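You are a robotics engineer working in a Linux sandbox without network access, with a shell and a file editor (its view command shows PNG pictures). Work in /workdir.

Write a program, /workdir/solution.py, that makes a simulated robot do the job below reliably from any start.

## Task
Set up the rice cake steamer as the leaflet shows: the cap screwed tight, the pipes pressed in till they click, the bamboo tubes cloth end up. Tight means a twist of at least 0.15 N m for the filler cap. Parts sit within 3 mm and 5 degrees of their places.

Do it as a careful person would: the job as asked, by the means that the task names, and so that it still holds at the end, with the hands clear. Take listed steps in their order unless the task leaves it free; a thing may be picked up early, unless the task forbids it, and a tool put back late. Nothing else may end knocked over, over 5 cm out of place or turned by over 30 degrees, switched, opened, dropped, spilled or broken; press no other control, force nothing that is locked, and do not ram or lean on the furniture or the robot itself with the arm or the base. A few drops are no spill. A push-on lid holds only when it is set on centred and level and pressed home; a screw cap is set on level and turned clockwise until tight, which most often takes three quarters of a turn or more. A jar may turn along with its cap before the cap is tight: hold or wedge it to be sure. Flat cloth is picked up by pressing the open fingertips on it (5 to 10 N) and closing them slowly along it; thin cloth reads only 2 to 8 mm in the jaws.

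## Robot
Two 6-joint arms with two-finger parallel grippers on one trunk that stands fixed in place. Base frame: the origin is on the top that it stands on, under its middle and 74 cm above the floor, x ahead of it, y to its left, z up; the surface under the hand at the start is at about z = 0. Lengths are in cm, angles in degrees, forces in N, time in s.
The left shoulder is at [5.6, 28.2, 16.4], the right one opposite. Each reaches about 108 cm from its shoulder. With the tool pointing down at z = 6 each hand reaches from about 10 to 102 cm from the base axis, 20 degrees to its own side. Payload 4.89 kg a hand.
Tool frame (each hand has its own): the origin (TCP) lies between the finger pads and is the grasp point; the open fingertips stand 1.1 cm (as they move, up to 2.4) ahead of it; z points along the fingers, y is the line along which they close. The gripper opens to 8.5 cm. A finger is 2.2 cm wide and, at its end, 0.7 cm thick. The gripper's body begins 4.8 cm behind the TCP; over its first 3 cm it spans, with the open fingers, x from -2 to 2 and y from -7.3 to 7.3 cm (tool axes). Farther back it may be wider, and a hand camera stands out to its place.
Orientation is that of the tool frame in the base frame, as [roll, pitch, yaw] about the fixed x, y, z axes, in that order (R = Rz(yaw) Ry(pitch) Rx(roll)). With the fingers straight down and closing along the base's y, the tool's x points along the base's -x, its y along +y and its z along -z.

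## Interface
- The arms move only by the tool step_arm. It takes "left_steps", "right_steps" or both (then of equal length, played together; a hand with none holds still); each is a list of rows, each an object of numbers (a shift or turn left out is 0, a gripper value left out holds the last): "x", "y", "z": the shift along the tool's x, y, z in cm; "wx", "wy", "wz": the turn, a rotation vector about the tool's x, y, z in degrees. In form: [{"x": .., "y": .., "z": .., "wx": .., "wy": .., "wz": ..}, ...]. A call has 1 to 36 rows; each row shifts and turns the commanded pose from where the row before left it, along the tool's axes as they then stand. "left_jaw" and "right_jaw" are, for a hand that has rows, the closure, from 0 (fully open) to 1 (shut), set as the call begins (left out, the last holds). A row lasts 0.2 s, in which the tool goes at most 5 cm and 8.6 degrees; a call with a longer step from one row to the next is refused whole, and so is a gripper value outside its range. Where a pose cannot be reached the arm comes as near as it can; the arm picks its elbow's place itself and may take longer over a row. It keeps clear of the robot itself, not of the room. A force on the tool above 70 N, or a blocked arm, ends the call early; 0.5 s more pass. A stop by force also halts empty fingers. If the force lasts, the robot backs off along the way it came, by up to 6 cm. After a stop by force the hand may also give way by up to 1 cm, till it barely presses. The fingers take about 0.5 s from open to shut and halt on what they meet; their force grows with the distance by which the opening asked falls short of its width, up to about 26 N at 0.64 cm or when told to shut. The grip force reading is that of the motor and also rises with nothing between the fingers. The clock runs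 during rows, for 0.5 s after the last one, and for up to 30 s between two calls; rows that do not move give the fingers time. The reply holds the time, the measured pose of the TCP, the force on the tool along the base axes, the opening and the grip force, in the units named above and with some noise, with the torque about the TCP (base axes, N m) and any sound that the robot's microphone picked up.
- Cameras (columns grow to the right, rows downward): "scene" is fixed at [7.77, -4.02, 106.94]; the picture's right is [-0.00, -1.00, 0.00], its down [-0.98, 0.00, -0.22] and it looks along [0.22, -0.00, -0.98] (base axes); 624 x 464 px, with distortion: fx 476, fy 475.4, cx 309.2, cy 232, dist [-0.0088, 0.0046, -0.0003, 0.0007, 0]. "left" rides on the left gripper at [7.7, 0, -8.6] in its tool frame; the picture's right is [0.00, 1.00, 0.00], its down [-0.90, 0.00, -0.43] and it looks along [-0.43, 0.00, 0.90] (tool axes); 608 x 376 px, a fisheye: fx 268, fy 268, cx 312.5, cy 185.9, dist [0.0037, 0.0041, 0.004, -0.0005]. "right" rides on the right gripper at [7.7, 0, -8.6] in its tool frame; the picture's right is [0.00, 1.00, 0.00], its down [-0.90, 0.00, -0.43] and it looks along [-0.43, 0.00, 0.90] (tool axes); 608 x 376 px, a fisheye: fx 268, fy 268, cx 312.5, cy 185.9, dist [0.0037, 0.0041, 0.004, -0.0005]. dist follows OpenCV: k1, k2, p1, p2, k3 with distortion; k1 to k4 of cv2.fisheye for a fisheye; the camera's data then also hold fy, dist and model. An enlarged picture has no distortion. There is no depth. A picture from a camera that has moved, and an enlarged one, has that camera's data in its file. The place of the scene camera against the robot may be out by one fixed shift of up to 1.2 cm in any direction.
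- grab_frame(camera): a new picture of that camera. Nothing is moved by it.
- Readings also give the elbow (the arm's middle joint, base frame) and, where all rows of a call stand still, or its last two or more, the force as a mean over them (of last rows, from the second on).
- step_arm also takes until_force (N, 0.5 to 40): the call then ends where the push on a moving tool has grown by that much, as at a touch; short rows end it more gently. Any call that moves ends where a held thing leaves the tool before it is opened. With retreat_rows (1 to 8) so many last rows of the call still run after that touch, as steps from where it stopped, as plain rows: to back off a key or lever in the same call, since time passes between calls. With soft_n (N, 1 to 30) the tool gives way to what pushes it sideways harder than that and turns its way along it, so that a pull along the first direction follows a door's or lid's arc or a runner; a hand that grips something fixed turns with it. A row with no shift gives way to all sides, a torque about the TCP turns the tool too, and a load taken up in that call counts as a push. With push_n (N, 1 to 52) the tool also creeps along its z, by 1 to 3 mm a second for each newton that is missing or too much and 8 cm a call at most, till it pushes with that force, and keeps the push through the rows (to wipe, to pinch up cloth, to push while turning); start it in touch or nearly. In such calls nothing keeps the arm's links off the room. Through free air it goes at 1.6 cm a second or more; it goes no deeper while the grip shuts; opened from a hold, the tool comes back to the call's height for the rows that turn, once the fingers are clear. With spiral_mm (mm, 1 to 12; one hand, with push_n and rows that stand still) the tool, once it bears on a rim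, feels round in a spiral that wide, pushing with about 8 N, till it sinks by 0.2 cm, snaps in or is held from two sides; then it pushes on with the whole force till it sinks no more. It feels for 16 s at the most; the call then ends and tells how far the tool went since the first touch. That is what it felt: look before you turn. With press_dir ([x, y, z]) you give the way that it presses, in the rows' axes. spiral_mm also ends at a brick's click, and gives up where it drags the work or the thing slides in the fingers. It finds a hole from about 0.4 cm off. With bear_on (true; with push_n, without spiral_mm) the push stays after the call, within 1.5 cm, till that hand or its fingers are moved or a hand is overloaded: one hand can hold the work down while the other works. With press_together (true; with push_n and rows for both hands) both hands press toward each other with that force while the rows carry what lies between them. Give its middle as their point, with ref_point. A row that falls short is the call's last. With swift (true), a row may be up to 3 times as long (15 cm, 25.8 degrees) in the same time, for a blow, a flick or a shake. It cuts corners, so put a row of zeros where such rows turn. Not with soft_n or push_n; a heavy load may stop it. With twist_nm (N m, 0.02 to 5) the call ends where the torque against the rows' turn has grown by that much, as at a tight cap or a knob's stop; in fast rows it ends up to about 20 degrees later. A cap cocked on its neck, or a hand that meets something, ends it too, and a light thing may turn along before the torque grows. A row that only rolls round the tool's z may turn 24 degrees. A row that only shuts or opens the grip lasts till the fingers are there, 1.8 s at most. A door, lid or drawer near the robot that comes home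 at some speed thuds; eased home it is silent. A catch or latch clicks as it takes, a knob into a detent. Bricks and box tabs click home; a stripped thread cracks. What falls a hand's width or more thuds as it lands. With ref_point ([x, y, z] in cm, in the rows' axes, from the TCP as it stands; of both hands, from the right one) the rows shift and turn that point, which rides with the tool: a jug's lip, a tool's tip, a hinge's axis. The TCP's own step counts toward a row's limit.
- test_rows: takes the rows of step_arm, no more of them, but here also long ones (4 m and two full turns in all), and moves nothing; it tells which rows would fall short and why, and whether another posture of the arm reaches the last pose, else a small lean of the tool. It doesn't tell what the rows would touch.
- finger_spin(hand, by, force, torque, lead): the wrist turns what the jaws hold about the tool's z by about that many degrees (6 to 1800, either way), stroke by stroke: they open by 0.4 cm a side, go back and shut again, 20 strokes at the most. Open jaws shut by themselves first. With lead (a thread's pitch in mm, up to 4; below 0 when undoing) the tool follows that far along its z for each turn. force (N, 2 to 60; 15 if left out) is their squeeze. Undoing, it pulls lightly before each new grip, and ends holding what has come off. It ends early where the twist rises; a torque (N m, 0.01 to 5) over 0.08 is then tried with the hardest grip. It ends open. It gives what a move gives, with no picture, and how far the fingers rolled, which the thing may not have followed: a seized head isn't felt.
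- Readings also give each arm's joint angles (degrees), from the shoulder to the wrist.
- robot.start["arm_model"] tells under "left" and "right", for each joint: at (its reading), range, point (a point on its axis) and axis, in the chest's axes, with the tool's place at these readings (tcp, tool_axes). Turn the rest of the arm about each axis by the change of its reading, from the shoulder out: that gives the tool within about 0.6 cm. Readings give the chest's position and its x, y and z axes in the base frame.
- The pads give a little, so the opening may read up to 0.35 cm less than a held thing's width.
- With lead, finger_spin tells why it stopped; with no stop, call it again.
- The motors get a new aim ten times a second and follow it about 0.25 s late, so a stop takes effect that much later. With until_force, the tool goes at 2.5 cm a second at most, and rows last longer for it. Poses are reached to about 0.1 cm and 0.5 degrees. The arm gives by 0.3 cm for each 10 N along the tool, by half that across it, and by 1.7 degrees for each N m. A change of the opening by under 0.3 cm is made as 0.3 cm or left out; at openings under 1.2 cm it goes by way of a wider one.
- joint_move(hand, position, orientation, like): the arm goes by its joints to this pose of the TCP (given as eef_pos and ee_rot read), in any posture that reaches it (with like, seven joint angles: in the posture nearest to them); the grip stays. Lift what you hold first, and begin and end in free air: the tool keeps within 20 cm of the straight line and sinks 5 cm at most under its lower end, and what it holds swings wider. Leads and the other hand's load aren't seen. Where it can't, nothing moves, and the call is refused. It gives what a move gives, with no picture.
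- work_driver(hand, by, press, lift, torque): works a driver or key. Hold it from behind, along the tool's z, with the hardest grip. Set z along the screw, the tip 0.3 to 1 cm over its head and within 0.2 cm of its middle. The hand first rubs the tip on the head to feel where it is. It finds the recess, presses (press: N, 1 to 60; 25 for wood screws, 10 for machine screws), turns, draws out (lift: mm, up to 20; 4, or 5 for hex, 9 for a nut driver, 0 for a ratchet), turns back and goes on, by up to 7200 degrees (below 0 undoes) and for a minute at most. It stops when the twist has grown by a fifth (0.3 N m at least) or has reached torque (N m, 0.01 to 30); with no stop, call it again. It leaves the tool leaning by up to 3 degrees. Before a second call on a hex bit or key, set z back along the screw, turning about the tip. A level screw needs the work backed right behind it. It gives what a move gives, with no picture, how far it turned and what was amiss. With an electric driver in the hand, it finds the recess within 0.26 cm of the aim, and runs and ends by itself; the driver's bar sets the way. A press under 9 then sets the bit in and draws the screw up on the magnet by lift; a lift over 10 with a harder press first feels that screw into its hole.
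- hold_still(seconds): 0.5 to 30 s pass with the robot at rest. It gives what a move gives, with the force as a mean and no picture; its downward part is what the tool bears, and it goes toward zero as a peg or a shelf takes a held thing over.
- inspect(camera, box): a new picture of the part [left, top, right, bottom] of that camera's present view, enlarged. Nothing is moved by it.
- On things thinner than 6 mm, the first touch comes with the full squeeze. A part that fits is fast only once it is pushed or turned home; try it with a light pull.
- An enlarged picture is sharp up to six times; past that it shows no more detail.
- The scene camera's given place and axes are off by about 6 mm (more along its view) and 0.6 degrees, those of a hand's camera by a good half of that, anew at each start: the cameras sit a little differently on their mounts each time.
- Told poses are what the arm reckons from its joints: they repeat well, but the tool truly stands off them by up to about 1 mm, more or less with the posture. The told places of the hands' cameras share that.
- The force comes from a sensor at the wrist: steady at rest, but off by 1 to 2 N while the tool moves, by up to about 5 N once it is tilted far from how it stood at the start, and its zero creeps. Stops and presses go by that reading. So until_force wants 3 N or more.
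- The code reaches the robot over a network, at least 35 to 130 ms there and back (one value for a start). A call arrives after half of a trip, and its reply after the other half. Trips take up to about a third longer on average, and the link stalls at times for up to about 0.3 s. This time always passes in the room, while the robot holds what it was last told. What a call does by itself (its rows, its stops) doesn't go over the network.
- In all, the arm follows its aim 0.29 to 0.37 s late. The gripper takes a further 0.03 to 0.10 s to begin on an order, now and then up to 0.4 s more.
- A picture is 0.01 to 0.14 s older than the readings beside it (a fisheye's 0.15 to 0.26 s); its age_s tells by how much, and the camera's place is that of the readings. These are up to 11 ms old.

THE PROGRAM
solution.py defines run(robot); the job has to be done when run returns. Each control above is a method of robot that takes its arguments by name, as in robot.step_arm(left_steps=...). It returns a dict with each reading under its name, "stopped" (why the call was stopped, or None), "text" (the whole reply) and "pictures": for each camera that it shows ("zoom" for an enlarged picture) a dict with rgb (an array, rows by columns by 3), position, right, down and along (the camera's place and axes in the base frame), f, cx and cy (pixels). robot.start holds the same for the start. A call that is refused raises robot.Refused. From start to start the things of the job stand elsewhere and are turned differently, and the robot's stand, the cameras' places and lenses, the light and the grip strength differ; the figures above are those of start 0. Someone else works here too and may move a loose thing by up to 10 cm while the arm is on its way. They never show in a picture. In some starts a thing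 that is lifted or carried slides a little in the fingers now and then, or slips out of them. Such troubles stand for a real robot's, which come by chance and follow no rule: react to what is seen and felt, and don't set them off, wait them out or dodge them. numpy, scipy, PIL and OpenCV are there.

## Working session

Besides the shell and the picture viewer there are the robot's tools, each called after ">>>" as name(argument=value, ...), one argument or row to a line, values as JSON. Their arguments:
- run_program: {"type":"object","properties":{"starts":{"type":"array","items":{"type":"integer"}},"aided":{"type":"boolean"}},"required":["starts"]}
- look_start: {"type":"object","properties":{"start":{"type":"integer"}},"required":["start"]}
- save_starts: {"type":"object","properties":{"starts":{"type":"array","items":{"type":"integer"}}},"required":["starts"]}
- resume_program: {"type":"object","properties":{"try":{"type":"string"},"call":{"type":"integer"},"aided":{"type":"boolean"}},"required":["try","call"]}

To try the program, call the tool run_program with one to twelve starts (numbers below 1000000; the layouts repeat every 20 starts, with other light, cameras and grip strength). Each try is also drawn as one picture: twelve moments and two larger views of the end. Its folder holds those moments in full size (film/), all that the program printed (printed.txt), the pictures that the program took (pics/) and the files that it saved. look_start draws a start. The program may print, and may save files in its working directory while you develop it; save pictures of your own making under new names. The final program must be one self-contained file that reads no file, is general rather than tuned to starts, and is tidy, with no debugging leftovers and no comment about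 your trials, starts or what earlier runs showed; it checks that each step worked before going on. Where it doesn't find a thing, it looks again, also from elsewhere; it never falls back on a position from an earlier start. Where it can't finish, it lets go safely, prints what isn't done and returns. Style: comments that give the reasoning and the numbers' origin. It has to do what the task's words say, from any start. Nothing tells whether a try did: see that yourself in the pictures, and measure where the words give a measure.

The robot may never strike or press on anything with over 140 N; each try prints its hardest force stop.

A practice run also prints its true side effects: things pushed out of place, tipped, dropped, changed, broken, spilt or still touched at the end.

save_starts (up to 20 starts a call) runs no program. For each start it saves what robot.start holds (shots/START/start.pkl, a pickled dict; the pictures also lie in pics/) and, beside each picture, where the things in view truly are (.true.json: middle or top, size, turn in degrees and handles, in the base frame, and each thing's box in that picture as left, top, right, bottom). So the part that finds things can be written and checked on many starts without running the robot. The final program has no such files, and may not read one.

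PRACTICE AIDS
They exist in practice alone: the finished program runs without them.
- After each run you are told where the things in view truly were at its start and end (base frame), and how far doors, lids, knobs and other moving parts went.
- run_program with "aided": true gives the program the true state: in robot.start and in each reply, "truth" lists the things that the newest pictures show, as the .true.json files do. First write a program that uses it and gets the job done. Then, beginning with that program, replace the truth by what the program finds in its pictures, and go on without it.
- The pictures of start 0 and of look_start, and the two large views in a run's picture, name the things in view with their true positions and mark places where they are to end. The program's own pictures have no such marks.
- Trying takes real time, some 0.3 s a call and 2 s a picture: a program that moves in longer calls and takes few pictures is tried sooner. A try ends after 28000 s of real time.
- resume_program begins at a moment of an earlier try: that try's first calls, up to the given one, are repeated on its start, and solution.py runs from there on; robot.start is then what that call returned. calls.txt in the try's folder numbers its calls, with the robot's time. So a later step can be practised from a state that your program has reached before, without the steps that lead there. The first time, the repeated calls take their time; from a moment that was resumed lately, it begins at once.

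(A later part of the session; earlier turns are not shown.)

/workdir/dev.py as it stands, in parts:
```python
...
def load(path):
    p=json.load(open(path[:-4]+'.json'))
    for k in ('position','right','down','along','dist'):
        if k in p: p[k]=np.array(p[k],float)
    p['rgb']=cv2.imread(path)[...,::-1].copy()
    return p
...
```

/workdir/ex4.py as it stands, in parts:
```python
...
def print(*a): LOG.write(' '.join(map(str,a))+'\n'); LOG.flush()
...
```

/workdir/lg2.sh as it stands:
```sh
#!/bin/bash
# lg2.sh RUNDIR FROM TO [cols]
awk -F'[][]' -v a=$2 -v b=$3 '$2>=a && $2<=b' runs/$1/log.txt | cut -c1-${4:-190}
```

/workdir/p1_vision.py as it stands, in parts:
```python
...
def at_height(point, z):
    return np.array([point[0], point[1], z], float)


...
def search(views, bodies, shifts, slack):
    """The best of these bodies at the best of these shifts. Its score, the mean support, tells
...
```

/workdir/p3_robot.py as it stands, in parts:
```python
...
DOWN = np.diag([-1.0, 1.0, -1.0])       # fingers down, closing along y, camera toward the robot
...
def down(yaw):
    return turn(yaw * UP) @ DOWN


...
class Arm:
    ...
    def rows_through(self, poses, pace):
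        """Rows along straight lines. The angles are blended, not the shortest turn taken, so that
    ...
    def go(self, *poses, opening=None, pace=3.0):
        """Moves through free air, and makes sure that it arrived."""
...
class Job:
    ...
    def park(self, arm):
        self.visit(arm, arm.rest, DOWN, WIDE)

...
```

View /workdir/runs/041_start70/film.png

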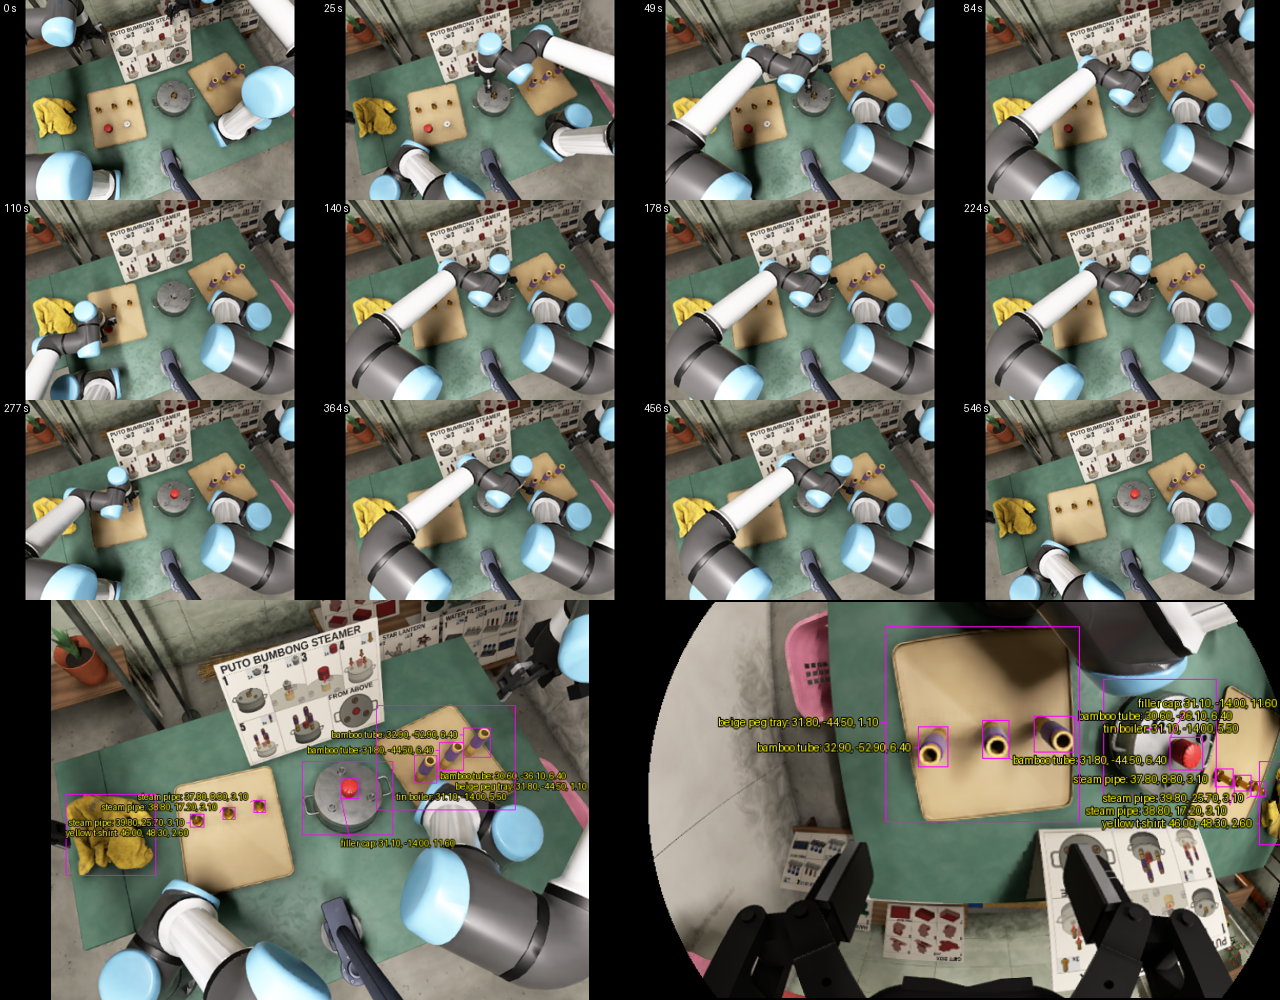

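```bash
cd /workdir && ./lg2.sh 041_start70 143 220 230
```

```text
[143]    step l 6 {} [37.9, 8.79, 6.96] [179.8, -0.1, -179.6] F [-0.3, -0.2, -0.7] Mz 0.0 w 1.68 41.1 
[143] pick pipe grasp [-0.03 -0.    4.06] [-0.02  0.   -1.  ]
[144]    step l 17 {} [27.65, -18.92, 19.26] [179.8, 1.0, -125.4] F [0.3, 0.0, -0.8] Mz 0.0 w 1.68 41.2 
[145]    step l 4 {'until_force': 6} [27.55, -18.98, 17.78] [-179.8, 1.2, -124.9] F [0.1, -0.3, -0.8] Mz 0.02 w 1.68 41.4 
[146]    step l 2 {} [27.56, -18.98, 17.8] [-179.8, 1.2, -124.9] F [0.2, -0.4, -0.5] Mz 0.02 w 1.68 40.6 
[147]   fit 1 look_at_held from sc 0.00 p [ 27.66 -18.91  13.77] tilt 0.4 sc 0.58 ev 51 pipe err [ 0.16  0.11 -0.08] ttilt 1 tfoot 13.8 tyaw -42.0
[147]   fit 1 look_at_held from sc 0.57 p [ 27.68 -18.86  13.56] tilt 2.4 sc 0.55 ev 47 pipe err [ 0.24  0.23 -0.29] ttilt 1 tfoot 13.8 tyaw -42.0
[147] look_at_held pipe grasp [-0.03 -0.03  4.04] axis [-1.43  0.09] p [ 27.66 -18.91  13.77] tilt 0.4 sc 0.58 ev 51 pipe err [ 0.16  0.11 -0.08] ttilt 1 tfoot 13.8 tyaw -42.0
[148]   fit 2 compare from sc 0.61 p [ 31.15 -13.92  -0.15] tilt 0.3 sc 0.64 ev 102 err [ 0.05 -0.02 -0.15] yawerr -0.2 tyaw -95.0
[148] compare pipe [-0.05 -0.12  5.29]
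[149]    step l 6 {'until_force': 6} [27.63, -18.91, 15.3] [179.7, 1.5, -125.3] F [-0.4, -0.3, -0.4] Mz 0.02 w 1.68 40.9 
[150]    step l 2 {} [27.63, -18.9, 15.3] [179.7, 1.5, -125.3] F [-0.1, -0.2, -0.2] Mz 0.01 w 1.68 40.3 
[151]   fit 1 look_at_held from sc 0.00 p [ 27.65 -18.74  11.26] tilt 0.5 sc 0.55 ev 47 pipe err [ 0.07  0.15 -0.09] ttilt 2 tfoot 11.3 tyaw -43.0
[151]   fit 1 look_at_held from sc 0.52 p [ 27.67 -18.72  11.16] tilt 1.1 sc 0.55 ev 46 pipe err [ 0.11  0.21 -0.19] ttilt 2 tfoot 11.3 tyaw -43.0
[151] look_at_held pipe grasp [-0.04  0.05  4.05] axis [-1.63 -0.16] p [ 27.65 -18.74  11.26] tilt 0.5 sc 0.55 ev 47 pipe err [ 0.07  0.15 -0.09] ttilt 2 tfoot 11.3 tyaw -43.0
[152]   fit 2 compare from sc 0.53 p [ 31.18 -13.88  -0.04] tilt 0.1 sc 0.58 ev 75 err [ 0.08  0.02 -0.04] yawerr -0.1 tyaw -95.0
[152] compare pipe [-0.06  0.04  2.7 ]
[153]    step l 3 {'until_force': 6} [27.62, -18.88, 14.11] [-179.8, 1.6, -125.3] F [0.0, -0.7, -0.4] Mz 0.02 w 1.68 40.2 
[154]    step l 2 {} [27.62, -18.88, 14.12] [-179.8, 1.6, -125.3] F [-0.4, -0.5, -0.2] Mz 0.01 w 1.68 41.1 
[155]    step l 3 {} [27.68, -18.9, 14.1] [-179.8, 1.6, -125.3] F [0.1, -0.6, -0.4] Mz 0.01 w 1.68 40.7 
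[156]    step l 4 {'until_force': 4} [27.71, -18.9, 13.18] [-179.9, 1.6, -125.3] F [-1.0, 0.1, -0.2] Mz 0.01 w 1.68 41.2 
[157]    step l 2 {} [27.71, -18.9, 13.18] [-179.9, 1.6, -125.3] F [-1.1, -0.1, -0.6] Mz 0.02 w 1.68 40.0 
[158]    step l 4 {'push_n': 6} [27.7, -18.9, 13.18] [-179.8, 1.6, -125.3] F [-0.6, -0.1, 0.2] Mz 0.01 w 1.68 40.5 
[159]   fit 1 look_at_held from sc 0.00 p [ 27.74 -18.76   9.1 ] tilt 0.2 sc 0.55 ev 47 pipe err [ 0.15  0.14 -0.15] ttilt 2 tfoot 9.2 tyaw -43.0
[159]   fit 1 look_at_held from sc 0.54 p [ 27.77 -18.73   8.92] tilt 2.1 sc 0.54 ev 46 pipe err [ 0.23  0.24 -0.33] ttilt 2 tfoot 9.2 tyaw -43.0
[159] look_at_held pipe grasp [-0.03  0.06  4.08] axis [-1.78 -0.33] p [ 27.74 -18.76   9.1 ] tilt 0.2 sc 0.55 ev 47 pipe err [ 0.15  0.14 -0.15] ttilt 2 tfoot 9.2 tyaw -43.0
[160]   fit 2 compare from sc 0.60 p [ 31.23 -13.86  -0.08] tilt 0.3 sc 0.62 ev 56 err [ 0.13  0.04 -0.08] yawerr -0.1 tyaw -95.0
[160] compare pipe [0.01 0.01 0.59]
[161]    step l 6 {'push_n': 22} [27.67, -18.89, 12.87] [-179.8, 1.6, -125.3] F [-0.4, 0.0, -0.2] Mz 0.0 w 1.68 40.9 
[162]    step l 6 {'push_n': 34} [27.68, -18.88, 12.86] [-179.8, 1.7, -125.3] F [0.1, 1.0, -0.1] Mz 0.0 w 1.68 40.5 
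[163]    step l 9 {'until_force': 4} [27.67, -18.89, 13.69] [-179.8, 1.6, -125.3] F [0.3, -0.4, -0.5] Mz 0.01 w 1.68 40.8 
[164]    step l 2 {} [27.67, -18.89, 13.68] [-179.8, 1.6, -125.3] F [0.2, -0.7, -0.7] Mz 0.01 w 1.68 40.8 
[164] TROUBLE in install the pipe did not click home
[165]    step l 9 {'until_force': 4} [27.65, -18.94, 14.46] [-179.8, 1.6, -125.3] F [0.4, -0.3, -0.7] Mz 0.0 w 1.68 40.8 
[166]    step l 2 {} [27.65, -18.94, 14.45] [-179.8, 1.6, -125.3] F [0.1, -0.2, -0.6] Mz -0.01 w 1.68 40.7 
[167]    step l 7 {} [27.6, -18.93, 19.43] [-179.8, 1.6, -125.3] F [0.0, 0.0, -0.7] Mz -0.01 w 1.68 41.0 
[167] back_off False
[168]    step l 14 {} [31.1, -13.91, 29.54] [-179.9, 0.2, -179.7] F [0.1, -0.2, 0.0] Mz 0.01 w 1.68 40.3 
[169]   fit 1 pin_down_boiler from sc 0.58 p [ 31.11 -13.94  -0.02] tilt 0.1 sc 0.58 ev 225 err [ 0.01 -0.04 -0.02] yawerr -0.1 tyaw -95.0
[169] survey p [ 31.11 -13.94  -0.02] tilt 0.1 sc 0.58 ev 225 err [ 0.01 -0.04 -0.02] yawerr -0.1 tyaw -95.0
[170]    step l 11 {} [27.57, -18.97, 19.36] [-179.8, 1.7, -125.4] F [0.3, -0.1, -0.2] Mz 0.01 w 1.68 40.7 
[171]    step l 4 {'until_force': 6} [27.65, -18.96, 17.82] [-179.8, 1.7, -124.9] F [0.2, -0.5, 0.1] Mz 0.03 w 1.68 40.5 
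[172]    step l 2 {} [27.64, -18.96, 17.83] [-179.9, 1.7, -124.9] F [0.1, -0.3, 0.1] Mz 0.02 w 1.68 41.1 
[173]   fit 1 look_at_held from sc 0.00 p [ 27.71 -18.83  13.74] tilt 0.3 sc 0.59 ev 53 pipe err [ 0.12  0.17 -0.11] ttilt 2 tfoot 13.8 tyaw -42.0
[173]   fit 1 look_at_held from sc 0.55 p [ 27.7  -18.84  13.74] tilt 0.4 sc 0.59 ev 53 pipe err [ 0.12  0.16 -0.11] ttilt 2 tfoot 13.8 tyaw -42.0
[173] look_at_held pipe grasp [-0.02  0.03  4.09] axis [-1.86 -0.4 ] p [ 27.71 -18.83  13.74] tilt 0.3 sc 0.59 ev 53 pipe err [ 0.12  0.17 -0.11] ttilt 2 tfoot 13.8 tyaw -42.0
[174]   fit 2 compare from sc 0.62 p [ 31.14 -13.93  -0.14] tilt 0.3 sc 0.63 ev 101 err [ 0.04 -0.03 -0.14] yawerr -0.1 tyaw -95.0
[174] compare pipe [-0.   -0.03  5.25]
[175]    step l 6 {'until_force': 6} [27.54, -18.94, 15.19] [-179.4, 1.9, -124.9] F [0.3, 0.0, -0.6] Mz 0.01 w 1.68 41.4 
[176]    step l 2 {} [27.55, -18.94, 15.2] [-179.4, 1.9, -124.9] F [0.3, -0.1, -0.4] Mz 0.02 w 1.68 40.7 
[177]   fit 1 look_at_held from sc 0.00 p [ 27.63 -18.82  11.14] tilt 0.2 sc 0.56 ev 48 pipe err [ 0.13  0.19 -0.11] ttilt 2 tfoot 11.2 tyaw -42.0
[177]   fit 1 look_at_held from sc 0.55 p [ 27.66 -18.8   10.98] tilt 1.9 sc 0.55 ev 47 pipe err [ 0.2   0.28 -0.27] ttilt 2 tfoot 11.2 tyaw -42.0
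[177] look_at_held pipe grasp [-0.02  0.05  4.06] axis [-1.97 -0.42] p [ 27.63 -18.82  11.14] tilt 0.2 sc 0.56 ev 48 pipe err [ 0.13  0.19 -0.11] ttilt 2 tfoot 11.2 tyaw -42.0
[178]   fit 2 compare from sc 0.51 p [ 31.2  -13.91  -0.04] tilt 0.2 sc 0.54 ev 68 err [ 0.1  -0.01 -0.04] yawerr -0.1 tyaw -95.0
[178] compare pipe [-0.09 -0.01  2.59]
[179]    step l 3 {'until_force': 6} [27.67, -18.93, 14.13] [-179.4, 1.9, -125.4] F [0.3, -0.4, -0.1] Mz 0.03 w 1.68 40.6 
[180]    step l 2 {} [27.67, -18.92, 14.14] [-179.4, 1.9, -125.4] F [0.4, -0.4, -0.1] Mz 0.02 w 1.68 40.5 
[181]    step l 4 {'until_force': 4} [27.66, -18.91, 13.47] [-179.4, 1.9, -125.4] F [-0.3, -0.3, 0.0] Mz 0.0 w 1.68 41.0 
[182]    step l 2 {} [27.66, -18.91, 13.48] [-179.4, 1.9, -125.4] F [-0.1, -0.3, 0.2] Mz 0.01 w 1.68 40.7 
[183]    step l 4 {'push_n': 6} [27.66, -18.92, 13.42] [-179.5, 1.9, -125.4] F [-0.4, 0.1, 1.0] Mz 0.02 w 1.68 40.8 
[184]    step l 4 {'push_n': 6} [27.65, -18.89, 13.19] [-179.5, 1.8, -125.4] F [-0.9, -0.3, -0.4] Mz 0.02 w 1.68 40.8 
[185]    step l 4 {'push_n': 6} [27.65, -18.89, 13.2] [-179.5, 1.8, -125.4] F [-0.7, -0.2, -1.0] Mz 0.02 w 1.68 41.0 
[186]   fit 1 look_at_held from sc 0.00 p [ 27.72 -18.75   9.14] tilt 0.1 sc 0.57 ev 50 pipe err [ 0.12  0.16 -0.11] ttilt 2 tfoot 9.2 tyaw -43.0
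[186]   fit 1 look_at_held from sc 0.56 p [ 27.74 -18.72   9.06] tilt 0.6 sc 0.58 ev 48 pipe err [ 0.15  0.2  -0.19] ttilt 2 tfoot 9.2 tyaw -43.0
[186] look_at_held pipe grasp [-0.03  0.06  4.06] axis [-1.8  -0.44] p [ 27.72 -18.75   9.14] tilt 0.1 sc 0.57 ev 50 pipe err [ 0.12  0.16 -0.11] ttilt 2 tfoot 9.2 tyaw -43.0
[187]   fit 2 compare from sc 0.59 p [ 31.2  -13.88  -0.06] tilt 0.2 sc 0.64 ev 59 err [ 0.1   0.02 -0.06] yawerr -0.2 tyaw -95.0
[187] compare pipe [0.   0.03 0.61]
[188]    step l 4 {'push_n': 8, 'spiral_mm': 2.5} [27.65, -18.89, 13.21] [-179.5, 1.8, -125.4] F [-0.6, -0.1, -0.4] Mz 0.02 w 1.68 40.8 
[189]   fit 1 look_at_held from sc 0.00 p [ 27.72 -18.74   9.15] tilt 0.1 sc 0.55 ev 46 pipe err [ 0.12  0.16 -0.1 ] ttilt 2 tfoot 9.2 tyaw -43.0
[189]   fit 1 look_at_held from sc 0.55 p [ 27.74 -18.71   9.06] tilt 0.7 sc 0.55 ev 45 pipe err [ 0.16  0.21 -0.19] ttilt 2 tfoot 9.2 tyaw -43.0
[189] look_at_held pipe grasp [-0.04  0.06  4.07] axis [-1.76 -0.46] p [ 27.72 -18.74   9.15] tilt 0.1 sc 0.55 ev 46 pipe err [ 0.12  0.16 -0.1 ] ttilt 2 tfoot 9.2 tyaw -43.0
[190]   fit 2 compare from sc 0.60 p [ 31.21 -13.88  -0.06] tilt 0.2 sc 0.63 ev 58 err [ 0.11  0.02 -0.06] yawerr -0.1 tyaw -95.0
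[190] compare pipe [-0.    0.03  0.61]
[190] TROUBLE in install the pipe did not go in
[191]    step l 9 {'until_force': 4} [27.65, -18.88, 14.09] [-179.4, 1.9, -125.4] F [-0.3, -0.2, -0.8] Mz 0.0 w 1.68 40.7 
[192]    step l 2 {} [27.65, -18.88, 14.08] [-179.4, 1.9, -125.4] F [-0.1, 0.0, -0.8] Mz 0.0 w 1.68 41.0 
[193]    step l 8 {} [27.69, -18.95, 19.26] [-179.4, 1.9, -125.4] F [0.2, -0.3, -0.9] Mz -0.01 w 1.68 40.7 
[193] back_off False
[194]    step l 14 {} [31.15, -13.98, 29.63] [179.6, 0.0, -179.9] F [-0.2, -0.3, -0.5] Mz 0.0 w 1.68 40.8 
[195]   fit 1 pin_down_boiler from sc 0.57 p [ 31.12 -13.96  -0.04] tilt 0.1 sc 0.59 ev 231 err [ 0.02 -0.06 -0.04] yawerr -0.1 tyaw -95.0
[195] survey p [ 31.12 -13.96  -0.04] tilt 0.1 sc 0.59 ev 231 err [ 0.02 -0.06 -0.04] yawerr -0.1 tyaw -95.0
[196]    step l 11 {} [27.62, -19.04, 19.32] [-179.5, 1.4, -125.2] F [0.2, -0.3, -0.9] Mz 0.01 w 1.68 41.4 
[197]    step l 4 {'until_force': 6} [27.58, -19.03, 17.73] [-179.7, 1.9, -125.2] F [0.3, -0.3, -0.2] Mz 0.01 w 1.68 40.6 
[198]    step l 2 {} [27.57, -19.03, 17.74] [-179.7, 1.9, -125.2] F [0.4, -0.4, -0.1] Mz 0.01 w 1.68 40.8 
[199]   fit 1 look_at_held from sc 0.00 p [ 27.66 -18.88  13.65] tilt 0.2 sc 0.59 ev 52 pipe err [ 0.16  0.21 -0.2 ] ttilt 2 tfoot 13.8 tyaw -43.0
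[199]   fit 1 look_at_held from sc 0.56 p [ 27.66 -18.88  13.64] tilt 0.2 sc 0.59 ev 51 pipe err [ 0.17  0.22 -0.21] ttilt 2 tfoot 13.8 tyaw -43.0
[199] look_at_held pipe grasp [-0.04  0.04  4.09] axis [-1.75 -0.48] p [ 27.66 -18.88  13.65] tilt 0.2 sc 0.59 ev 52 pipe err [ 0.16  0.21 -0.2 ] ttilt 2 tfoot 13.8 tyaw -43.0
[200]   fit 2 compare from sc 0.61 p [ 31.15 -13.92  -0.16] tilt 0.3 sc 0.63 ev 102 err [ 0.05 -0.02 -0.16] yawerr -0.0 tyaw -95.0
[200] compare pipe [-0.07 -0.08  5.19]
[201]    step l 6 {'until_force': 6} [27.7, -18.99, 15.31] [-179.7, 1.9, -125.2] F [0.0, -0.3, -0.5] Mz 0.0 w 1.68 40.6 
[202]    step l 2 {} [27.69, -18.99, 15.3] [-179.7, 1.9, -125.2] F [0.0, -0.3, -0.6] Mz 0.01 w 1.68 40.4 
[203]   fit 1 look_at_held from sc 0.00 p [ 27.75 -18.82  11.23] tilt 0.2 sc 0.56 ev 48 pipe err [ 0.06  0.18 -0.12] ttilt 2 tfoot 11.3 tyaw -43.0
[203]   fit 1 look_at_held from sc 0.53 p [ 27.78 -18.8   11.07] tilt 1.8 sc 0.55 ev 47 pipe err [ 0.13  0.26 -0.28] ttilt 2 tfoot 11.3 tyaw -43.0
[203] look_at_held pipe grasp [-0.04  0.07  4.08] axis [-1.87 -0.48] p [ 27.75 -18.82  11.23] tilt 0.2 sc 0.56 ev 48 pipe err [ 0.06  0.18 -0.12] ttilt 2 tfoot 11.3 tyaw -43.0
[204]   fit 2 compare from sc 0.54 p [ 31.19 -13.91  -0.05] tilt 0.2 sc 0.58 ev 73 err [ 0.09 -0.01 -0.05] yawerr -0.1 tyaw -95.0
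[204] compare pipe [ 0.02 -0.01  2.68]
[205]    step l 3 {'until_force': 6} [27.65, -18.93, 14.1] [-179.1, 1.6, -124.7] F [0.1, 0.0, -0.3] Mz 0.02 w 1.68 41.3 
[206]    step l 2 {} [27.65, -18.93, 14.11] [-179.1, 1.6, -124.7] F [-0.1, 0.1, -0.3] Mz 0.02 w 1.68 40.3 
[207]    step l 4 {'until_force': 4} [27.65, -18.93, 13.5] [-179.1, 1.6, -124.7] F [0.0, -0.1, 0.0] Mz 0.02 w 1.68 41.0 
[208]    step l 2 {} [27.65, -18.93, 13.5] [-179.1, 1.6, -124.7] F [0.1, -0.1, -0.5] Mz 0.01 w 1.68 40.5 
[209]    step l 4 {'push_n': 6} [27.65, -18.92, 13.48] [-179.1, 1.6, -124.7] F [0.0, 0.9, 2.6] Mz 0.02 w 1.68 41.5 
[210]   fit 1 look_at_held from sc 0.00 p [ 27.75 -18.82   9.37] tilt 0.6 sc 0.56 ev 48 pipe err [ 0.14  0.2  -0.18] ttilt 2 tfoot 9.5 tyaw -43.0
[210]   fit 1 look_at_held from sc 0.51 p [ 27.76 -18.82   9.27] tilt 1.8 sc 0.55 ev 48 pipe err [ 0.19  0.25 -0.28] ttilt 2 tfoot 9.5 tyaw -43.0
[210] look_at_held pipe grasp [-0.02  0.04  4.11] axis [-2.05 -0.52] p [ 27.75 -18.82   9.37] tilt 0.6 sc 0.56 ev 48 pipe err [ 0.14  0.2  -0.18] ttilt 2 tfoot 9.5 tyaw -43.0
[211]   fit 2 compare from sc 0.59 p [ 31.19 -13.92  -0.1 ] tilt 0.2 sc 0.60 ev 60 err [ 0.09 -0.02 -0.1 ] yawerr 0.0 tyaw -95.0
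[211] compare pipe [ 0.01 -0.02  0.86]
[212]    step l 4 {'push_n': 8, 'spiral_mm': 2.5} [27.64, -18.92, 12.74] [-179.2, 1.9, -124.7] F [0.3, 0.2, -0.2] Mz 0.02 w 1.68 40.8 ['the left tool went since the first touch: [0.0, -0.03, -0.71]']
[213]   fit 1 look_at_held from sc 0.00 p [ 27.79 -18.84   8.67] tilt 0.6 sc 0.57 ev 49 pipe err [ 0.18  0.18 -0.08] ttilt 2 tfoot 8.7 tyaw -43.0
[213]   fit 1 look_at_held from sc 0.53 p [ 27.87 -18.73   8.66] tilt 1.4 sc 0.55 ev 46 pipe err [ 0.22  0.23 -0.09] ttilt 2 tfoot 8.7 tyaw -43.0
[213] look_at_held pipe grasp [-0.02 -0.03  4.08] axis [-2.05 -0.22] p [ 27.79 -18.84   8.67] tilt 0.6 sc 0.57 ev 49 pipe err [ 0.18  0.18 -0.08] ttilt 2 tfoot 8.7 tyaw -43.0
[214]   fit 2 compare from sc 0.62 p [ 31.23 -13.95  -0.05] tilt 0.2 sc 0.65 ev 52 err [ 0.13  0.05 -0.05] yawerr -0.2 tyaw -95.0
[214] compare pipe [ 0.05 -0.01  0.12]
[215]    step l 6 {'push_n': 22} [27.65, -18.88, 12.7] [-179.2, 1.6, -124.7] F [-0.8, -2.3, 1.4] Mz 0.03 w 1.68 40.4 
[216]    step l 6 {'push_n': 34} [27.65, -18.88, 12.7] [-179.2, 1.6, -124.7] F [-0.6, -2.5, 1.6] Mz 0.03 w 1.68 41.1 
[217]    step l 9 {'until_force': 4} [27.68, -18.89, 13.37] [-179.2, 1.6, -124.7] F [0.1, -0.3, -0.7] Mz 0.01 w 1.68 40.9 
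[218]    step l 2 {} [27.68, -18.88, 13.36] [-179.2, 1.6, -124.7] F [0.1, -0.4, -0.6] Mz 0.01 w 1.68 40.8 
[218] TROUBLE in install the pipe did not click home
[219]    step l 9 {'until_force': 4} [27.68, -18.87, 14.2] [-179.2, 1.6, -124.7] F [0.2, 0.0, -1.0] Mz 0.0 w 1.68 40.7 
[220]    step l 2 {} [27.68, -18.87, 14.19] [-179.2, 1.6, -124.7] F [0.2, 0.0, -1.0] Mz 0.0 w 1.68 41.0 
```

```bash
cd /workdir && ls runs/041_start70 runs/041_start70/film; sed -n '156,165p' runs/041_start70/calls.txt | cut -c1-600; echo; grep -n "push_n': 22" -B6 -A2 runs/041_start69/log.txt | grep step | cut -c1-200
```

```text
runs/041_start70:
calls.txt
film
film.png
log.txt
pics
printed.txt
rec.json
solution.py

runs/041_start70/film:
00_0s.png
01_25s.png
02_49s.png
03_84s.png
04_110s.png
05_140s.png
06_178s.png
07_224s.png
08_277s.png
09_364s.png
10_456s.png
11_546s.png
156 294.0 s step_arm
157 295.1 s step_arm
158 296.1 s step_arm
159 296.2 s inspect
160 296.6 s inspect
161 297.8 s step_arm
162 298.8 s step_arm
163 301.3 s step_arm
164 302.4 s step_arm
165 304.9 s step_arm

205-[167]    step l 4 {'push_n': 6} [27.8, -17.77, 13.03] [-179.6, 1.2, -123.3] F [-0.5, 1.3, 7.2] Mz 0.01 w 1.67 23.6 
211:[170]    step l 6 {'push_n': 22} [27.83, -17.74, 12.87] [-179.7, 1.2, -123.3] F [-2.1, 5.2, 20.9] Mz 0.01 w 1.67 23.3 ['heard: snap']
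212-[171]    step l 4 {'left_jaw': 0.6388235294117648} [27.83, -17.73, 12.87] [-179.7, 1.2, -123.3] F [-0.5, 0.6, 0.3] Mz 0.01 w 3.07 0.0 
213-[172]    step l 7 {} [27.75, -17.71, 16.21] [-179.7, 1.2, -123.3] F [-0.1, 0.1, -0.1] Mz -0.01 w 3.07 0.1 
254-[203]    step l 4 {'push_n': 6} [37.07, -13.13, 12.71] [-179.8, 1.3, 176.9] F [0.2, 0.4, 5.0] Mz 0.01 w 1.67 23.4 
260:[206]    step l 6 {'push_n': 22} [37.11, -13.13, 12.57] [-179.8, 1.5, 176.9] F [-0.3, 3.1, 20.8] Mz 0.01 w 1.67 23.8 ['heard: snap']
261-[207]    step l 4 {'left_jaw': 0.6388235294117648} [37.12, -13.13, 12.56] [-179.8, 1.4, 176.9] F [-0.6, -0.3, 0.6] Mz 0.0 w 3.07 0.1 
262-[208]    step l 7 {} [37.02, -13.11, 16.13] [-179.8, 1.4, 176.9] F [-0.2, -0.2, -0.4] Mz -0.01 w 3.07 0.1 
303-[239]    step l 4 {'push_n': 6} [28.38, -7.41, 12.85] [179.9, 1.2, 116.4] F [-1.3, 0.2, 5.2] Mz 0.01 w 1.67 24.4 
309:[242]    step l 6 {'push_n': 22} [28.38, -7.41, 12.73] [179.9, 1.4, 116.4] F [-4.0, 1.0, 22.0] Mz 0.01 w 1.67 23.9 ['heard: snap']
310-[243]    step l 4 {'left_jaw': 0.6388235294117648} [28.38, -7.41, 12.73] [179.9, 1.4, 116.4] F [-0.3, 0.1, 0.4] Mz 0.01 w 3.07 0.0 
311-[244]    step l 7 {} [28.37, -7.36, 16.17] [180.0, 1.4, 116.3] F [-0.6, 0.1, 0.2] Mz -0.01 w 3.07 0.1 
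```

```bash
cd /workdir && ./lg2.sh 041_start70 236 304 200 | grep "step l [46] {'push\|step l 4 {'until_force': 4\|compare pipe"
```

```text
[238]    step l 4 {'until_force': 4} [27.6, -18.98, 13.49] [179.8, 1.8, -125.0] F [0.9, 0.3, 1.2] Mz 0.02 w 1.68 40.9 
[240]    step l 4 {'push_n': 6} [27.61, -18.97, 13.47] [179.8, 1.8, -125.0] F [0.8, 0.3, 2.9] Mz 0.02 w 1.68 40.8 
[242] compare pipe [-0.05 -0.02  0.84]
[243]    step l 4 {'push_n': 8, 'spiral_mm': 2.5} [27.66, -18.97, 13.07] [179.7, 1.9, -125.0] F [1.4, 2.0, 0.7] Mz 0.02 w 1.68 40.9 
[245] compare pipe [-0.   -0.    0.45]
[246]    step l 6 {'push_n': 22} [27.66, -18.98, 13.07] [179.7, 1.9, -125.0] F [1.2, 2.2, 0.7] Mz 0.01 w 1.68 40.9 
[247]    step l 6 {'push_n': 34} [27.66, -18.98, 13.07] [179.7, 1.9, -125.0] F [1.4, 1.8, 0.7] Mz 0.01 w 1.68 41.0 
[259] compare pipe [-0.08 -0.03  5.22]
[263] compare pipe [0.02 0.03 2.62]
[266]    step l 4 {'until_force': 4} [27.67, -19.0, 13.3] [-180.0, 2.0, -124.7] F [-0.5, 0.0, -0.3] Mz 0.0 w 1.68 40.7 
[268]    step l 4 {'push_n': 6} [27.67, -19.0, 13.3] [-180.0, 2.0, -124.7] F [-0.5, 0.0, -0.6] Mz 0.01 w 1.68 40.9 
[270] compare pipe [-0.01  0.02  0.66]
[271]    step l 4 {'push_n': 8, 'spiral_mm': 2.5} [27.67, -19.0, 13.3] [-180.0, 2.0, -124.7] F [-0.4, 0.0, -0.4] Mz 0.01 w 1.68 40.6 
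[273] compare pipe [-0.02  0.03  0.66]
[283] compare pipe [-0.01 -0.06  5.24]
[287] compare pipe [-0.09  0.    2.65]
[293]    step l 4 {'until_force': 4} [27.64, -18.96, 13.3] [-179.9, 1.7, -124.7] F [0.0, -0.5, -0.3] Mz 0.01 w 1.68 40.8 
[295]    step l 4 {'push_n': 6} [27.65, -18.97, 13.19] [-179.9, 1.7, -124.7] F [-0.1, -0.4, -0.8] Mz 0.01 w 1.68 40.9 
[296]    step l 4 {'push_n': 6} [27.65, -18.96, 13.08] [-179.9, 1.7, -124.7] F [0.6, 0.0, -0.6] Mz 0.01 w 1.68 41.3 
[297]    step l 4 {'push_n': 6} [27.65, -18.98, 12.97] [-179.9, 1.7, -124.7] F [0.5, -0.4, -0.7] Mz 0.0 w 1.68 41.1 
[298]    step l 4 {'push_n': 6} [27.65, -18.98, 12.97] [-179.9, 1.7, -124.7] F [0.3, -0.5, -0.7] Mz 0.0 w 1.68 40.5 
[300] compare pipe [-0.03  0.03  0.34]
[301]    step l 6 {'push_n': 22} [27.65, -18.98, 12.97] [-179.9, 1.7, -124.7] F [0.3, -0.4, -0.8] Mz 0.0 w 1.68 41.3 
[302]    step l 6 {'push_n': 34} [27.65, -18.98, 12.97] [-179.9, 1.7, -124.7] F [0.5, -0.3, -1.0] Mz 0.01 w 1.68 41.1 
```

```bash
cd /workdir && cat > ex14.py <<'EOF'
def run(robot):
    s = robot.start
    print(s['text'])
    print(robot.test_rows(left_steps=[{'z': 0.5}] * 8)['text'])
    r = robot.step_arm(left_steps=[{'z': 0.4}] * 3, until_force=4); print(r['text'])
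    r = robot.step_arm(left_steps=[{}] * 4, push_n=6); print(r['text'])
    print(robot.test_rows(left_steps=[{'z': 0.5}] * 8)['text'])
    robot.grab_frame(camera='scene')
EOF
cp ex14.py solution.py
```

```text
(no output)
```

>>> resume_program(
  try="041_start70",
  call=155,
  aided=true,
)

```text
start 70: the program ran to its end; ended at 295 s after 5 calls; force stops 0; side effects: bumbong pipe is still touched; picture: runs/042_start70/film.png
truly, at the start (base frame, cm): tin boiler middle [31.1, -13.9, 5.5], turned -95.0 degrees; bamboo tube middle [30.6, -36.1, 6.4], turned -83.0 degrees; bamboo tube middle [31.8, -44.5, 6.4], turned -83.0 degrees; bamboo tube middle [32.9, -52.9, 6.4], turned -83.0 degrees; filler sieve middle [27.3, 13.5, 2.1], turned -97.0 degrees; steam pipe middle [39.8, 25.7, 3.1], turned -97.0 degrees; steam pipe middle [38.8, 17.2, 3.1], turned -97.0 degrees; steam pipe middle [37.8, 8.8, 3.1], turned -97.0 degrees; filler cap middle [28.4, 23.5, 2.1], turned -97.0 degrees; steamer leaflet middle [60.6, -13.4, 13.3], turned -90.0 degrees; beige parts tray middle [34.8, 17.7, 0.8], turned -97.0 degrees
truly, at the end (base frame, cm): tin boiler middle [31.1, -13.9, 5.5], turned -95.0 degrees; bamboo tube middle [30.6, -36.1, 6.4], turned -83.0 degrees; bamboo tube middle [31.8, -44.5, 6.4], turned -83.0 degrees; bamboo tube middle [32.9, -52.9, 6.4], turned -83.0 degrees; filler sieve middle [31.1, -13.9, 10.6], turned -97.0 degrees; steam pipe middle [39.8, 25.7, 3.1], turned -97.0 degrees; steam pipe middle [38.8, 17.2, 3.1], turned -97.0 degrees; steam pipe middle [27.6, -18.9, 11.7], turned -43.0 degrees; filler cap middle [31.1, -13.9, 11.6], turned 167.0 degrees; beige peg tray middle [31.8, -44.5, 1.1],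 turned -83.0 degrees; steamer leaflet middle [60.6, -13.4, 13.3], turned -90.0 degrees; beige parts tray middle [34.8, 17.7, 0.8], turned -97.0 degrees
0.2, 0.6, 0.1]
right_mean force: [-0.19, 0.7, -0.08]
right_moment: [-0.1, 0.0, 0.0]
right_width: 8.52
right_grasp_force: 0.1
right_joint angles: [-47.2, -38.6, 0.0, 110.1, 71.6, 89.8, -47.1]
right_elbow: [-11.49, -22.09, 49.6]
left joints allow a turn about the tool's z of: [290.0, -60.0]
chest position: [0.02, -0.01, 16.41]
chest axes: [[1.0, 0.0, 0.0], [0.0, 1.0, 0.0], [0.0, 0.0, 1.0]]
left hand would fall short: row 3, 4, 5, 6, 7, 8 (row 3: the arm would meet the other arm; short by 0.5 cm and 0.0 degrees; no clear posture reaches the last pose from here; it does with the tool turned by [-15.0, -3.0, 0.0] degrees about the base axes)
t: 293.9
left_eef_pos: [27.69, -18.89, 13.1]
left_ee_rot: [-179.8, 1.6, -125.3]
left_ft_force: [0.2, -0.3, -0.3]
left_moment: [0.04, 0.02, 0.01]
left_width: 1.68
left_grasp_force: 40.7
left_joint angles: [59.0, 25.7, 0.0, 90.6, 115.7, 91.6, 113.7]
left_elbow: [14.9, 25.9, 54.71]
right_eef_pos: [29.94, -48.01, 37.87]
right_ee_rot: [180.0, 0.2, -180.0]
right_ft_force: [-0.3, 0.6, -0.3]
right_moment: [-0.11, -0.02, 0.0]
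right_width: 8.52
right_grasp_force: 0.0
right_joint angles: [-47.2, -38.6, 0.0, 110.1, 71.6, 89.8, -47.1]
right_elbow: [-11.49, -22.09, 49.6]
left joints allow a turn about the tool's z of: [0.0, -60.0]
chest position: [0.02, -0.01, 16.41]
chest axes: [[1.0, 0.0, 0.0], [0.0, 1.0, 0.0], [0.0, 0.0, 1.0]]
t: 294.8
left_eef_pos: [27.68, -18.88, 13.11]
left_ee_rot: [-179.8, 1.6, -125.3]
left_ft_force: [0.2, -0.2, -0.2]
left_moment: [0.02, 0.02, 0.02]
left_width: 1.68
left_grasp_force: 41.3
left_joint angles: [59.0, 25.7, 0.0, 90.6, 115.7, 91.6, 113.7]
left_elbow: [14.9, 25.9, 54.71]
left hand out of reach, approached as far as the arm can: row 1 (row 1: the arm would meet the robot's body; short by 0.0 cm and 0.0 degrees)
right_eef_pos: [29.94, -48.01, 37.87]
right_ee_rot: [180.0, 0.2, -180.0]
right_ft_force: [-0.2, 0.3, 0.0]
right_moment: [-0.05, -0.01, 0.01]
right_width: 8.52
right_grasp_force: 0.1
right_joint angles: [-47.2, -38.6, 0.0, 110.1, 71.6, 89.8, -47.1]
right_elbow: [-11.49, -22.09, 49.6]
left joints allow a turn about the tool's z of: [0.0, -60.0]
chest position: [0.02, -0.01, 16.41]
chest axes: [[1.0, 0.0, 0.0], [0.0, 1.0, 0.0], [0.0, 0.0, 1.0]]
left hand would fall short: row 1, 2, 3, 4, 5, 6, 7, 8 (row 1: the arm would meet the other arm; short by 0.3 cm and 0.0 degrees; no clear posture reaches the last pose from here; it does with the tool turned by [-15.0, -3.0, 0.0] degrees about the base axes)
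```

```bash
cd /workdir && ls shots | head -30 | tr '\n' ' '; python3 - <<'EOF'
import pickle,glob,numpy as np,json
np.set_printoptions(precision=1,suppress=True)
d=pickle.load(open('shots/0/start.pkl','rb'))
for side in ('left','right'):
    m=d['arm_model'][side]
    print(side); print(m)
for i in range(20):
    try: d=pickle.load(open(f'shots/{i}/start.pkl','rb'))
    except Exception as e: continue
    t=json.load(open(glob.glob(f'shots/{i}/pics/*scene.true.json')[0]))
    t=t if isinstance(t,list) else t.get('things',t)
    b=[x for x in t if x['name']=='tin boiler']
    print(i,d['chest position'],b[0].get('centre') if b else None, b[0].get('yaw') if b else None)
EOF
```

```text
0 1 10 11 12 13 14 15 16 17 18 19 2 3 4 5 6 7 8 9 left
{'at': [1.63, 1.31, 0.0, 88.82, 90.12, 90.1, 1.6], 'range': [[-170.0, 170.0], [-95.0, 112.0], [0.0, 0.0], [2.0, 164.0], [-66.0, 273.0], [-170.0, 170.0], [-175.0, 175.0]], 'point': [[6.0, 42.0, 0.0], [5.61, 28.21, 0.0], [5.61, 28.21, 0.0], [6.95, 41.27, 42.49], [46.14, 40.16, 42.4], [45.78, 27.47, 42.4], [55.77, 27.2, 32.4]], 'axis': [[0.0, 0.0, -1.0], [0.0284, 0.9996, 0.0], [0.0, 0.0, 0.0], [0.0284, 0.9996, 0.0], [-0.0284, -0.9996, 0.0], [0.9996, -0.0284, -0.0002], [0.0002, -0.0017, 1.0]], 'slides': [False, False, False, False, False, False, False], 'tcp': [55.77, 27.22, 18.2], 'tool_axes': [[-1.0, 0.0005, 0.0002], [0.0005, 1.0, 0.0017], [-0.0002, 0.0017, -1.0]]}
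right
{'at': [17.18, 8.15, 0.0, 88.75, 97.01, 90.05, 17.09], 'range': [[-170.0, 170.0], [-95.0, 112.0], [0.0, 0.0], [2.0, 164.0], [-66.0, 273.0], [-170.0, 170.0], [-175.0, 175.0]], 'point': [[6.0, -42.0, 0.0], [1.92, -28.82, 0.0], [1.92, -28.82, 0.0], [11.55, -39.55, 42.07], [48.73, -28.06, 37.37], [44.98, -15.92, 37.37], [54.55, -12.97, 27.39]], 'axis': [[0.0, 0.0, 1.0], [-0.2954, 0.9554, 0.0], [0.0, 0.0, 0.0], [-0.2954, 0.9554, 0.0], [0.2954, -0.9554, 0.0], [-0.9554, -0.2954, -0.002], [0.0022, -0.0003, -1.0]], 'slides': [False, False, False, False, False, False, False], 'tcp': [54.58, -12.98, 13.19], 'tool_axes': [[-1.0, -0.0015, -0.0022], [-0.0015, 1.0, -0.0003], [0.0022, -0.0003, -1.0]]}
0 [0.0, -0.0, 16.41] [28.2, -9.5, 5.5] -90.0
1 [-0.01, -0.0, 16.4] [29.7, -12.4, 5.5] -88.0
2 [-0.02, 0.02, 16.4] [36.2, 1.9, 5.5] -93.0
3 [0.0, 0.01, 16.39] [32.5, -8.0, 5.5] -86.0
4 [-0.0, -0.02, 16.39] [28.9, -8.9, 5.5] -88.0
5 [-0.01, -0.02, 16.4] [35.7, 2.3, 5.5] -88.0
6 [-0.02, 0.01, 16.39] [31.9, -8.4, 5.5] -95.0
7 [0.0, -0.0, 16.4] [37.5, 1.2, 5.5] -84.0
8 [0.01, -0.0, 16.4] [33.8, -8.0, 5.5] -85.0
9 [0.01, 0.02, 16.39] [31.1, -12.7, 5.5] -93.0
10 [-0.01, 0.0, 16.4] [31.1, -13.9, 5.5] -95.0
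11 [0.01, -0.0, 16.42] [32.6, -8.0, 5.5] -90.0
12 [0.01, -0.0, 16.41] [33.7, -8.8, 5.5] -88.0
13 [-0.01, -0.01, 16.38] [30.3, -7.4, 5.5] -88.0
14 [-0.0, 0.01, 16.4] [30.5, -7.6, 5.5] -86.0
15 [-0.02, 0.0, 16.4] [33.9, 0.5, 5.5] -92.0
16 [-0.01, -0.02, 16.4] [28.8, -7.4, 5.5] -91.0
17 [0.02, 0.02, 16.41] [36.0, 1.7, 5.5] -85.0
18 [0.0, -0.01, 16.39] [33.3, -3.3, 5.5] -98.0
19 [0.0, 0.01, 16.39] [37.8, -3.6, 5.5] -93.0
```

View /workdir/runs/041_start70/film/09_364s.png

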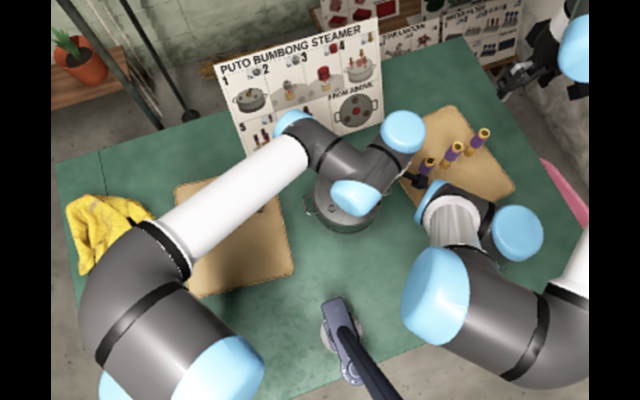

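```bash
cd /workdir && cat > ex15.py <<'EOF'
def run(robot):
    job = Job(robot); L, R = job.left, job.right
    job.park(L); job.park(R)
    L.go((np.array([30., 0, 30]), DOWN))
    first = True
    for rest in ((30, -48, 38), (45, -46, 38), (52, -46, 38)):
        R.go((np.array(rest, float), DOWN))
        print('rest', rest)
        for x in (20, 24, 28):
            line = ''
            for yaw in (55, 85, -125):
                line += f' | yaw {yaw}: '
                for y in (-14, -18, -22, -26, -30):
                    p = np.array([x, y, 11.5])
                    r = robot.test_rows(left_steps=L.rows_through([(at_height(p, 25), down(yaw)), (p, down(yaw))], 10))
                    if first: print(r); first = False
                    t = r['text']
                    line += '.' if 'fall short' not in t else 'O' if 'other arm' in t else 'B' if 'body' in t else 'X'
            print(x, line)
    robot.grab_frame(camera='scene')
EOF
cat p1_vision.py p2_kit.py p3_robot.py ex15.py > solution.py
```

```text
(no output)
```

>>> run_program(
  starts=[70],
  aided=true,
)

```text
start 70: the program ran to its end; ended at 32 s after 142 calls; force stops 0; side effects: none; picture: runs/043_start70/film.png
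truly, at the start (base frame, cm): tin boiler middle [31.1, -13.9, 5.5], turned -95.0 degrees; bamboo tube middle [30.6, -36.1, 6.4], turned -83.0 degrees; bamboo tube middle [31.8, -44.5, 6.4], turned -83.0 degrees; bamboo tube middle [32.9, -52.9, 6.4], turned -83.0 degrees; filler sieve middle [27.3, 13.5, 2.1], turned -97.0 degrees; steam pipe middle [39.8, 25.7, 3.1], turned -97.0 degrees; steam pipe middle [38.8, 17.2, 3.1], turned -97.0 degrees; steam pipe middle [37.8, 8.8, 3.1], turned -97.0 degrees; filler cap middle [28.4, 23.5, 2.1], turned -97.0 degrees; steamer leaflet middle [60.6, -13.4, 13.3], turned -90.0 degrees; beige parts tray middle [34.8, 17.7, 0.8], turned -97.0 degrees
truly, at the end (base frame, cm): tin boiler middle [31.1, -13.9, 5.5], turned -95.0 degrees; bamboo tube middle [30.6, -36.1, 6.4], turned -83.0 degrees; bamboo tube middle [31.8, -44.5, 6.4], turned -83.0 degrees; bamboo tube middle [32.9, -52.9, 6.4], turned -83.0 degrees; filler sieve middle [27.3, 13.5, 2.1], turned -97.0 degrees; steam pipe middle [39.8, 25.7, 3.1], turned -97.0 degrees; steam pipe middle [38.8, 17.2, 3.1], turned -97.0 degrees; steam pipe middle [37.8, 8.8, 3.1], turned -97.0 degrees; filler cap middle [28.4, 23.5, 2.1], turned -97.0 degrees; beige parts tray middle [34.8, 17.7, 0.8], turned -97.0 degrees; steamer leaflet middle [60.6, -13.4, 13.3], turned -90.0 degrees; beige peg tray middle [31.8, -44.5, 1.1], turned -83.0 degrees
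aches the last pose from here; it does with the tool turned by [-9.0, -12.0, 0.0] degrees about the base axes)', 'left hand would fall short': 'row 9 (row 9: the arm would meet the other arm; short by 2.3 cm and 0.0 degrees; no clear posture reaches the last pose from here; it does with the tool turned by [-9.0, -12.0, 0.0] degrees about the base axes)', 'truth': [{'name': 'tin boiler', 'centre': [31.1, -13.9, 5.5], 'size': [24.2, 18.0, 10.9], 'yaw': -95.0, 'tilt': 0, 'foot_top_z': [0.0, 10.9]}, {'name': 'bamboo tube', 'centre': [30.6, -36.1, 6.4], 'size': [3.2, 3.2, 12.0], 'yaw': -83.0, 'tilt': 0, 'foot_top_z': [0.4, 12.4]}, {'name': 'bamboo tube', 'centre': [31.8, -44.5, 6.4], 'size': [3.2, 3.2, 12.0], 'yaw': -83.0, 'tilt': 0, 'foot_top_z': [0.4, 12.4]}, {'name': 'bamboo tube', 'centre': [32.9, -52.9, 6.4], 'size': [3.2, 3.2, 12.0], 'yaw': -83.0, 'tilt': 0, 'foot_top_z': [0.4, 12.4]}, {'name': 'filler sieve', 'centre': [27.3, 13.5, 2.1], 'size': [3.0, 3.0, 3.4], 'yaw': -97.0, 'tilt': 0, 'foot_top_z': [0.4, 3.8]}, {'name': 'steam pipe', 'centre': [39.8, 25.7, 3.1], 'size': [2.9, 2.9, 5.1], 'yaw': -97.0, 'tilt': 0, 'foot_top_z': [0.5, 5.6]}, {'name': 'steam pipe', 'centre': [38.8, 17.2, 3.1], 'size': [2.9, 2.9, 5.1], 'yaw': -97.0, 'tilt': 0, 'foot_top_z': [0.5, 5.6]}, {'name': 'steam pipe', 'centre': [37.8, 8.8, 3.1], 'size': [2.9, 2.9, 5.1], 'yaw': -97.0, 'tilt': 0, 'foot_top_z': [0.5, 5.6]}, {'name': 'filler cap', 'centre': [28.4, 23.5, 2.1], 'size': [4.1, 4.1, 3.4], 'yaw': -97.0, 'tilt': 0, 'foot_top_z': [0.4, 3.8]}, {'name': 'beige parts tray', 'centre': [34.8, 17.7, 0.8], 'size': [28.0, 32.0, 1.6], 'yaw': -97.0, 'tilt': 0, 'foot_top_z': [0.0, 1.6]}, {'name': 'beige peg tray', 'centre': [31.8, -44.5, 1.1], 'size': [28.0, 32.0, 2.2], 'yaw': -83.0, 'tilt': 0, 'foot_top_z':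 [0.0, 2.2]}, {'name': 'steamer leaflet', 'centre': [60.6, -13.4, 13.3], 'size': [42.0, 19.3, 26.5], 'yaw': -90.0, 'tilt': 0, 'foot_top_z': [0.0, 26.5]}], 'pictures': {}}
20  | yaw 55: OOOOO | yaw 85: OOOOO | yaw -125: .OOOO
24  | yaw 55: .OOOO | yaw 85: ..OOO | yaw -125: ..OOO
28  | yaw 55: ..OOO | yaw 85: ...OO | yaw -125: ....O
rest (45, -46, 38)
20  | yaw 55: OOOOO | yaw 85: .OOOO | yaw -125: ..OOO
24  | yaw 55: .OOOO | yaw 85: ...OO | yaw -125: ....O
28  | yaw 55: ..... | yaw 85: ..... | yaw -125: .....
rest (52, -46, 38)
20  | yaw 55: OOOOO | yaw 85: .OOOO | yaw -125: ..OOO
24  | yaw 55: .OOOO | yaw 85: ...OO | yaw -125: ....O
28  | yaw 55: ..... | yaw 85: ..... | yaw -125: .....
```

```bash
cd /workdir && python3 - <<'EOF'
import glob,re,numpy as np
for f in sorted(glob.glob('runs/*/log.txt')):
    P=[[float(x) for x in m.group(1).split()] for m in (re.search(r'\] survey p \[([^\]]*)\]',l) for l in open(f)) if m]
    C=[[float(x) for x in m.group(1).split()] for m in (re.search(r'fit 3 calibrate .*? p \[([^\]]*)\]',l) for l in open(f)) if m]
    P=np.array(C+P)
    if len(P)>1 and np.ptp(P[:,:2],axis=0).max()>0.8: print(f,P[0,:2],P[-1,:2])
EOF
grep -h "no longer" runs/*/printed.txt | sort | uniq -c; ls runs | wc -l
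```

```text
runs/031_start3/log.txt [32.52 -7.96] [ 36.4  -11.83]
runs/035_start10/log.txt [ 31.07 -13.92] [ 29.29 -13.4 ]
runs/038_start1/log.txt [ 29.83 -12.35] [27.55 -7.97]
runs/038_start2/log.txt [36.23  1.91] [26.14  6.26]
runs/038_start4/log.txt [28.79 -8.92] [25.39 -6.71]
runs/038_start7/log.txt [37.57  1.16] [35.17  2.49]
runs/039_start1/log.txt [ 29.83 -12.36] [ 36.6  -14.16]
      1 Stopping: the sieve is no longer where it was. Not fitted: sieve, cap, pipe, pipe, pipe, tube, tube, tube
      6 the cap is no longer where it was; trying again
     17 the sieve is no longer where it was; trying again
150
```

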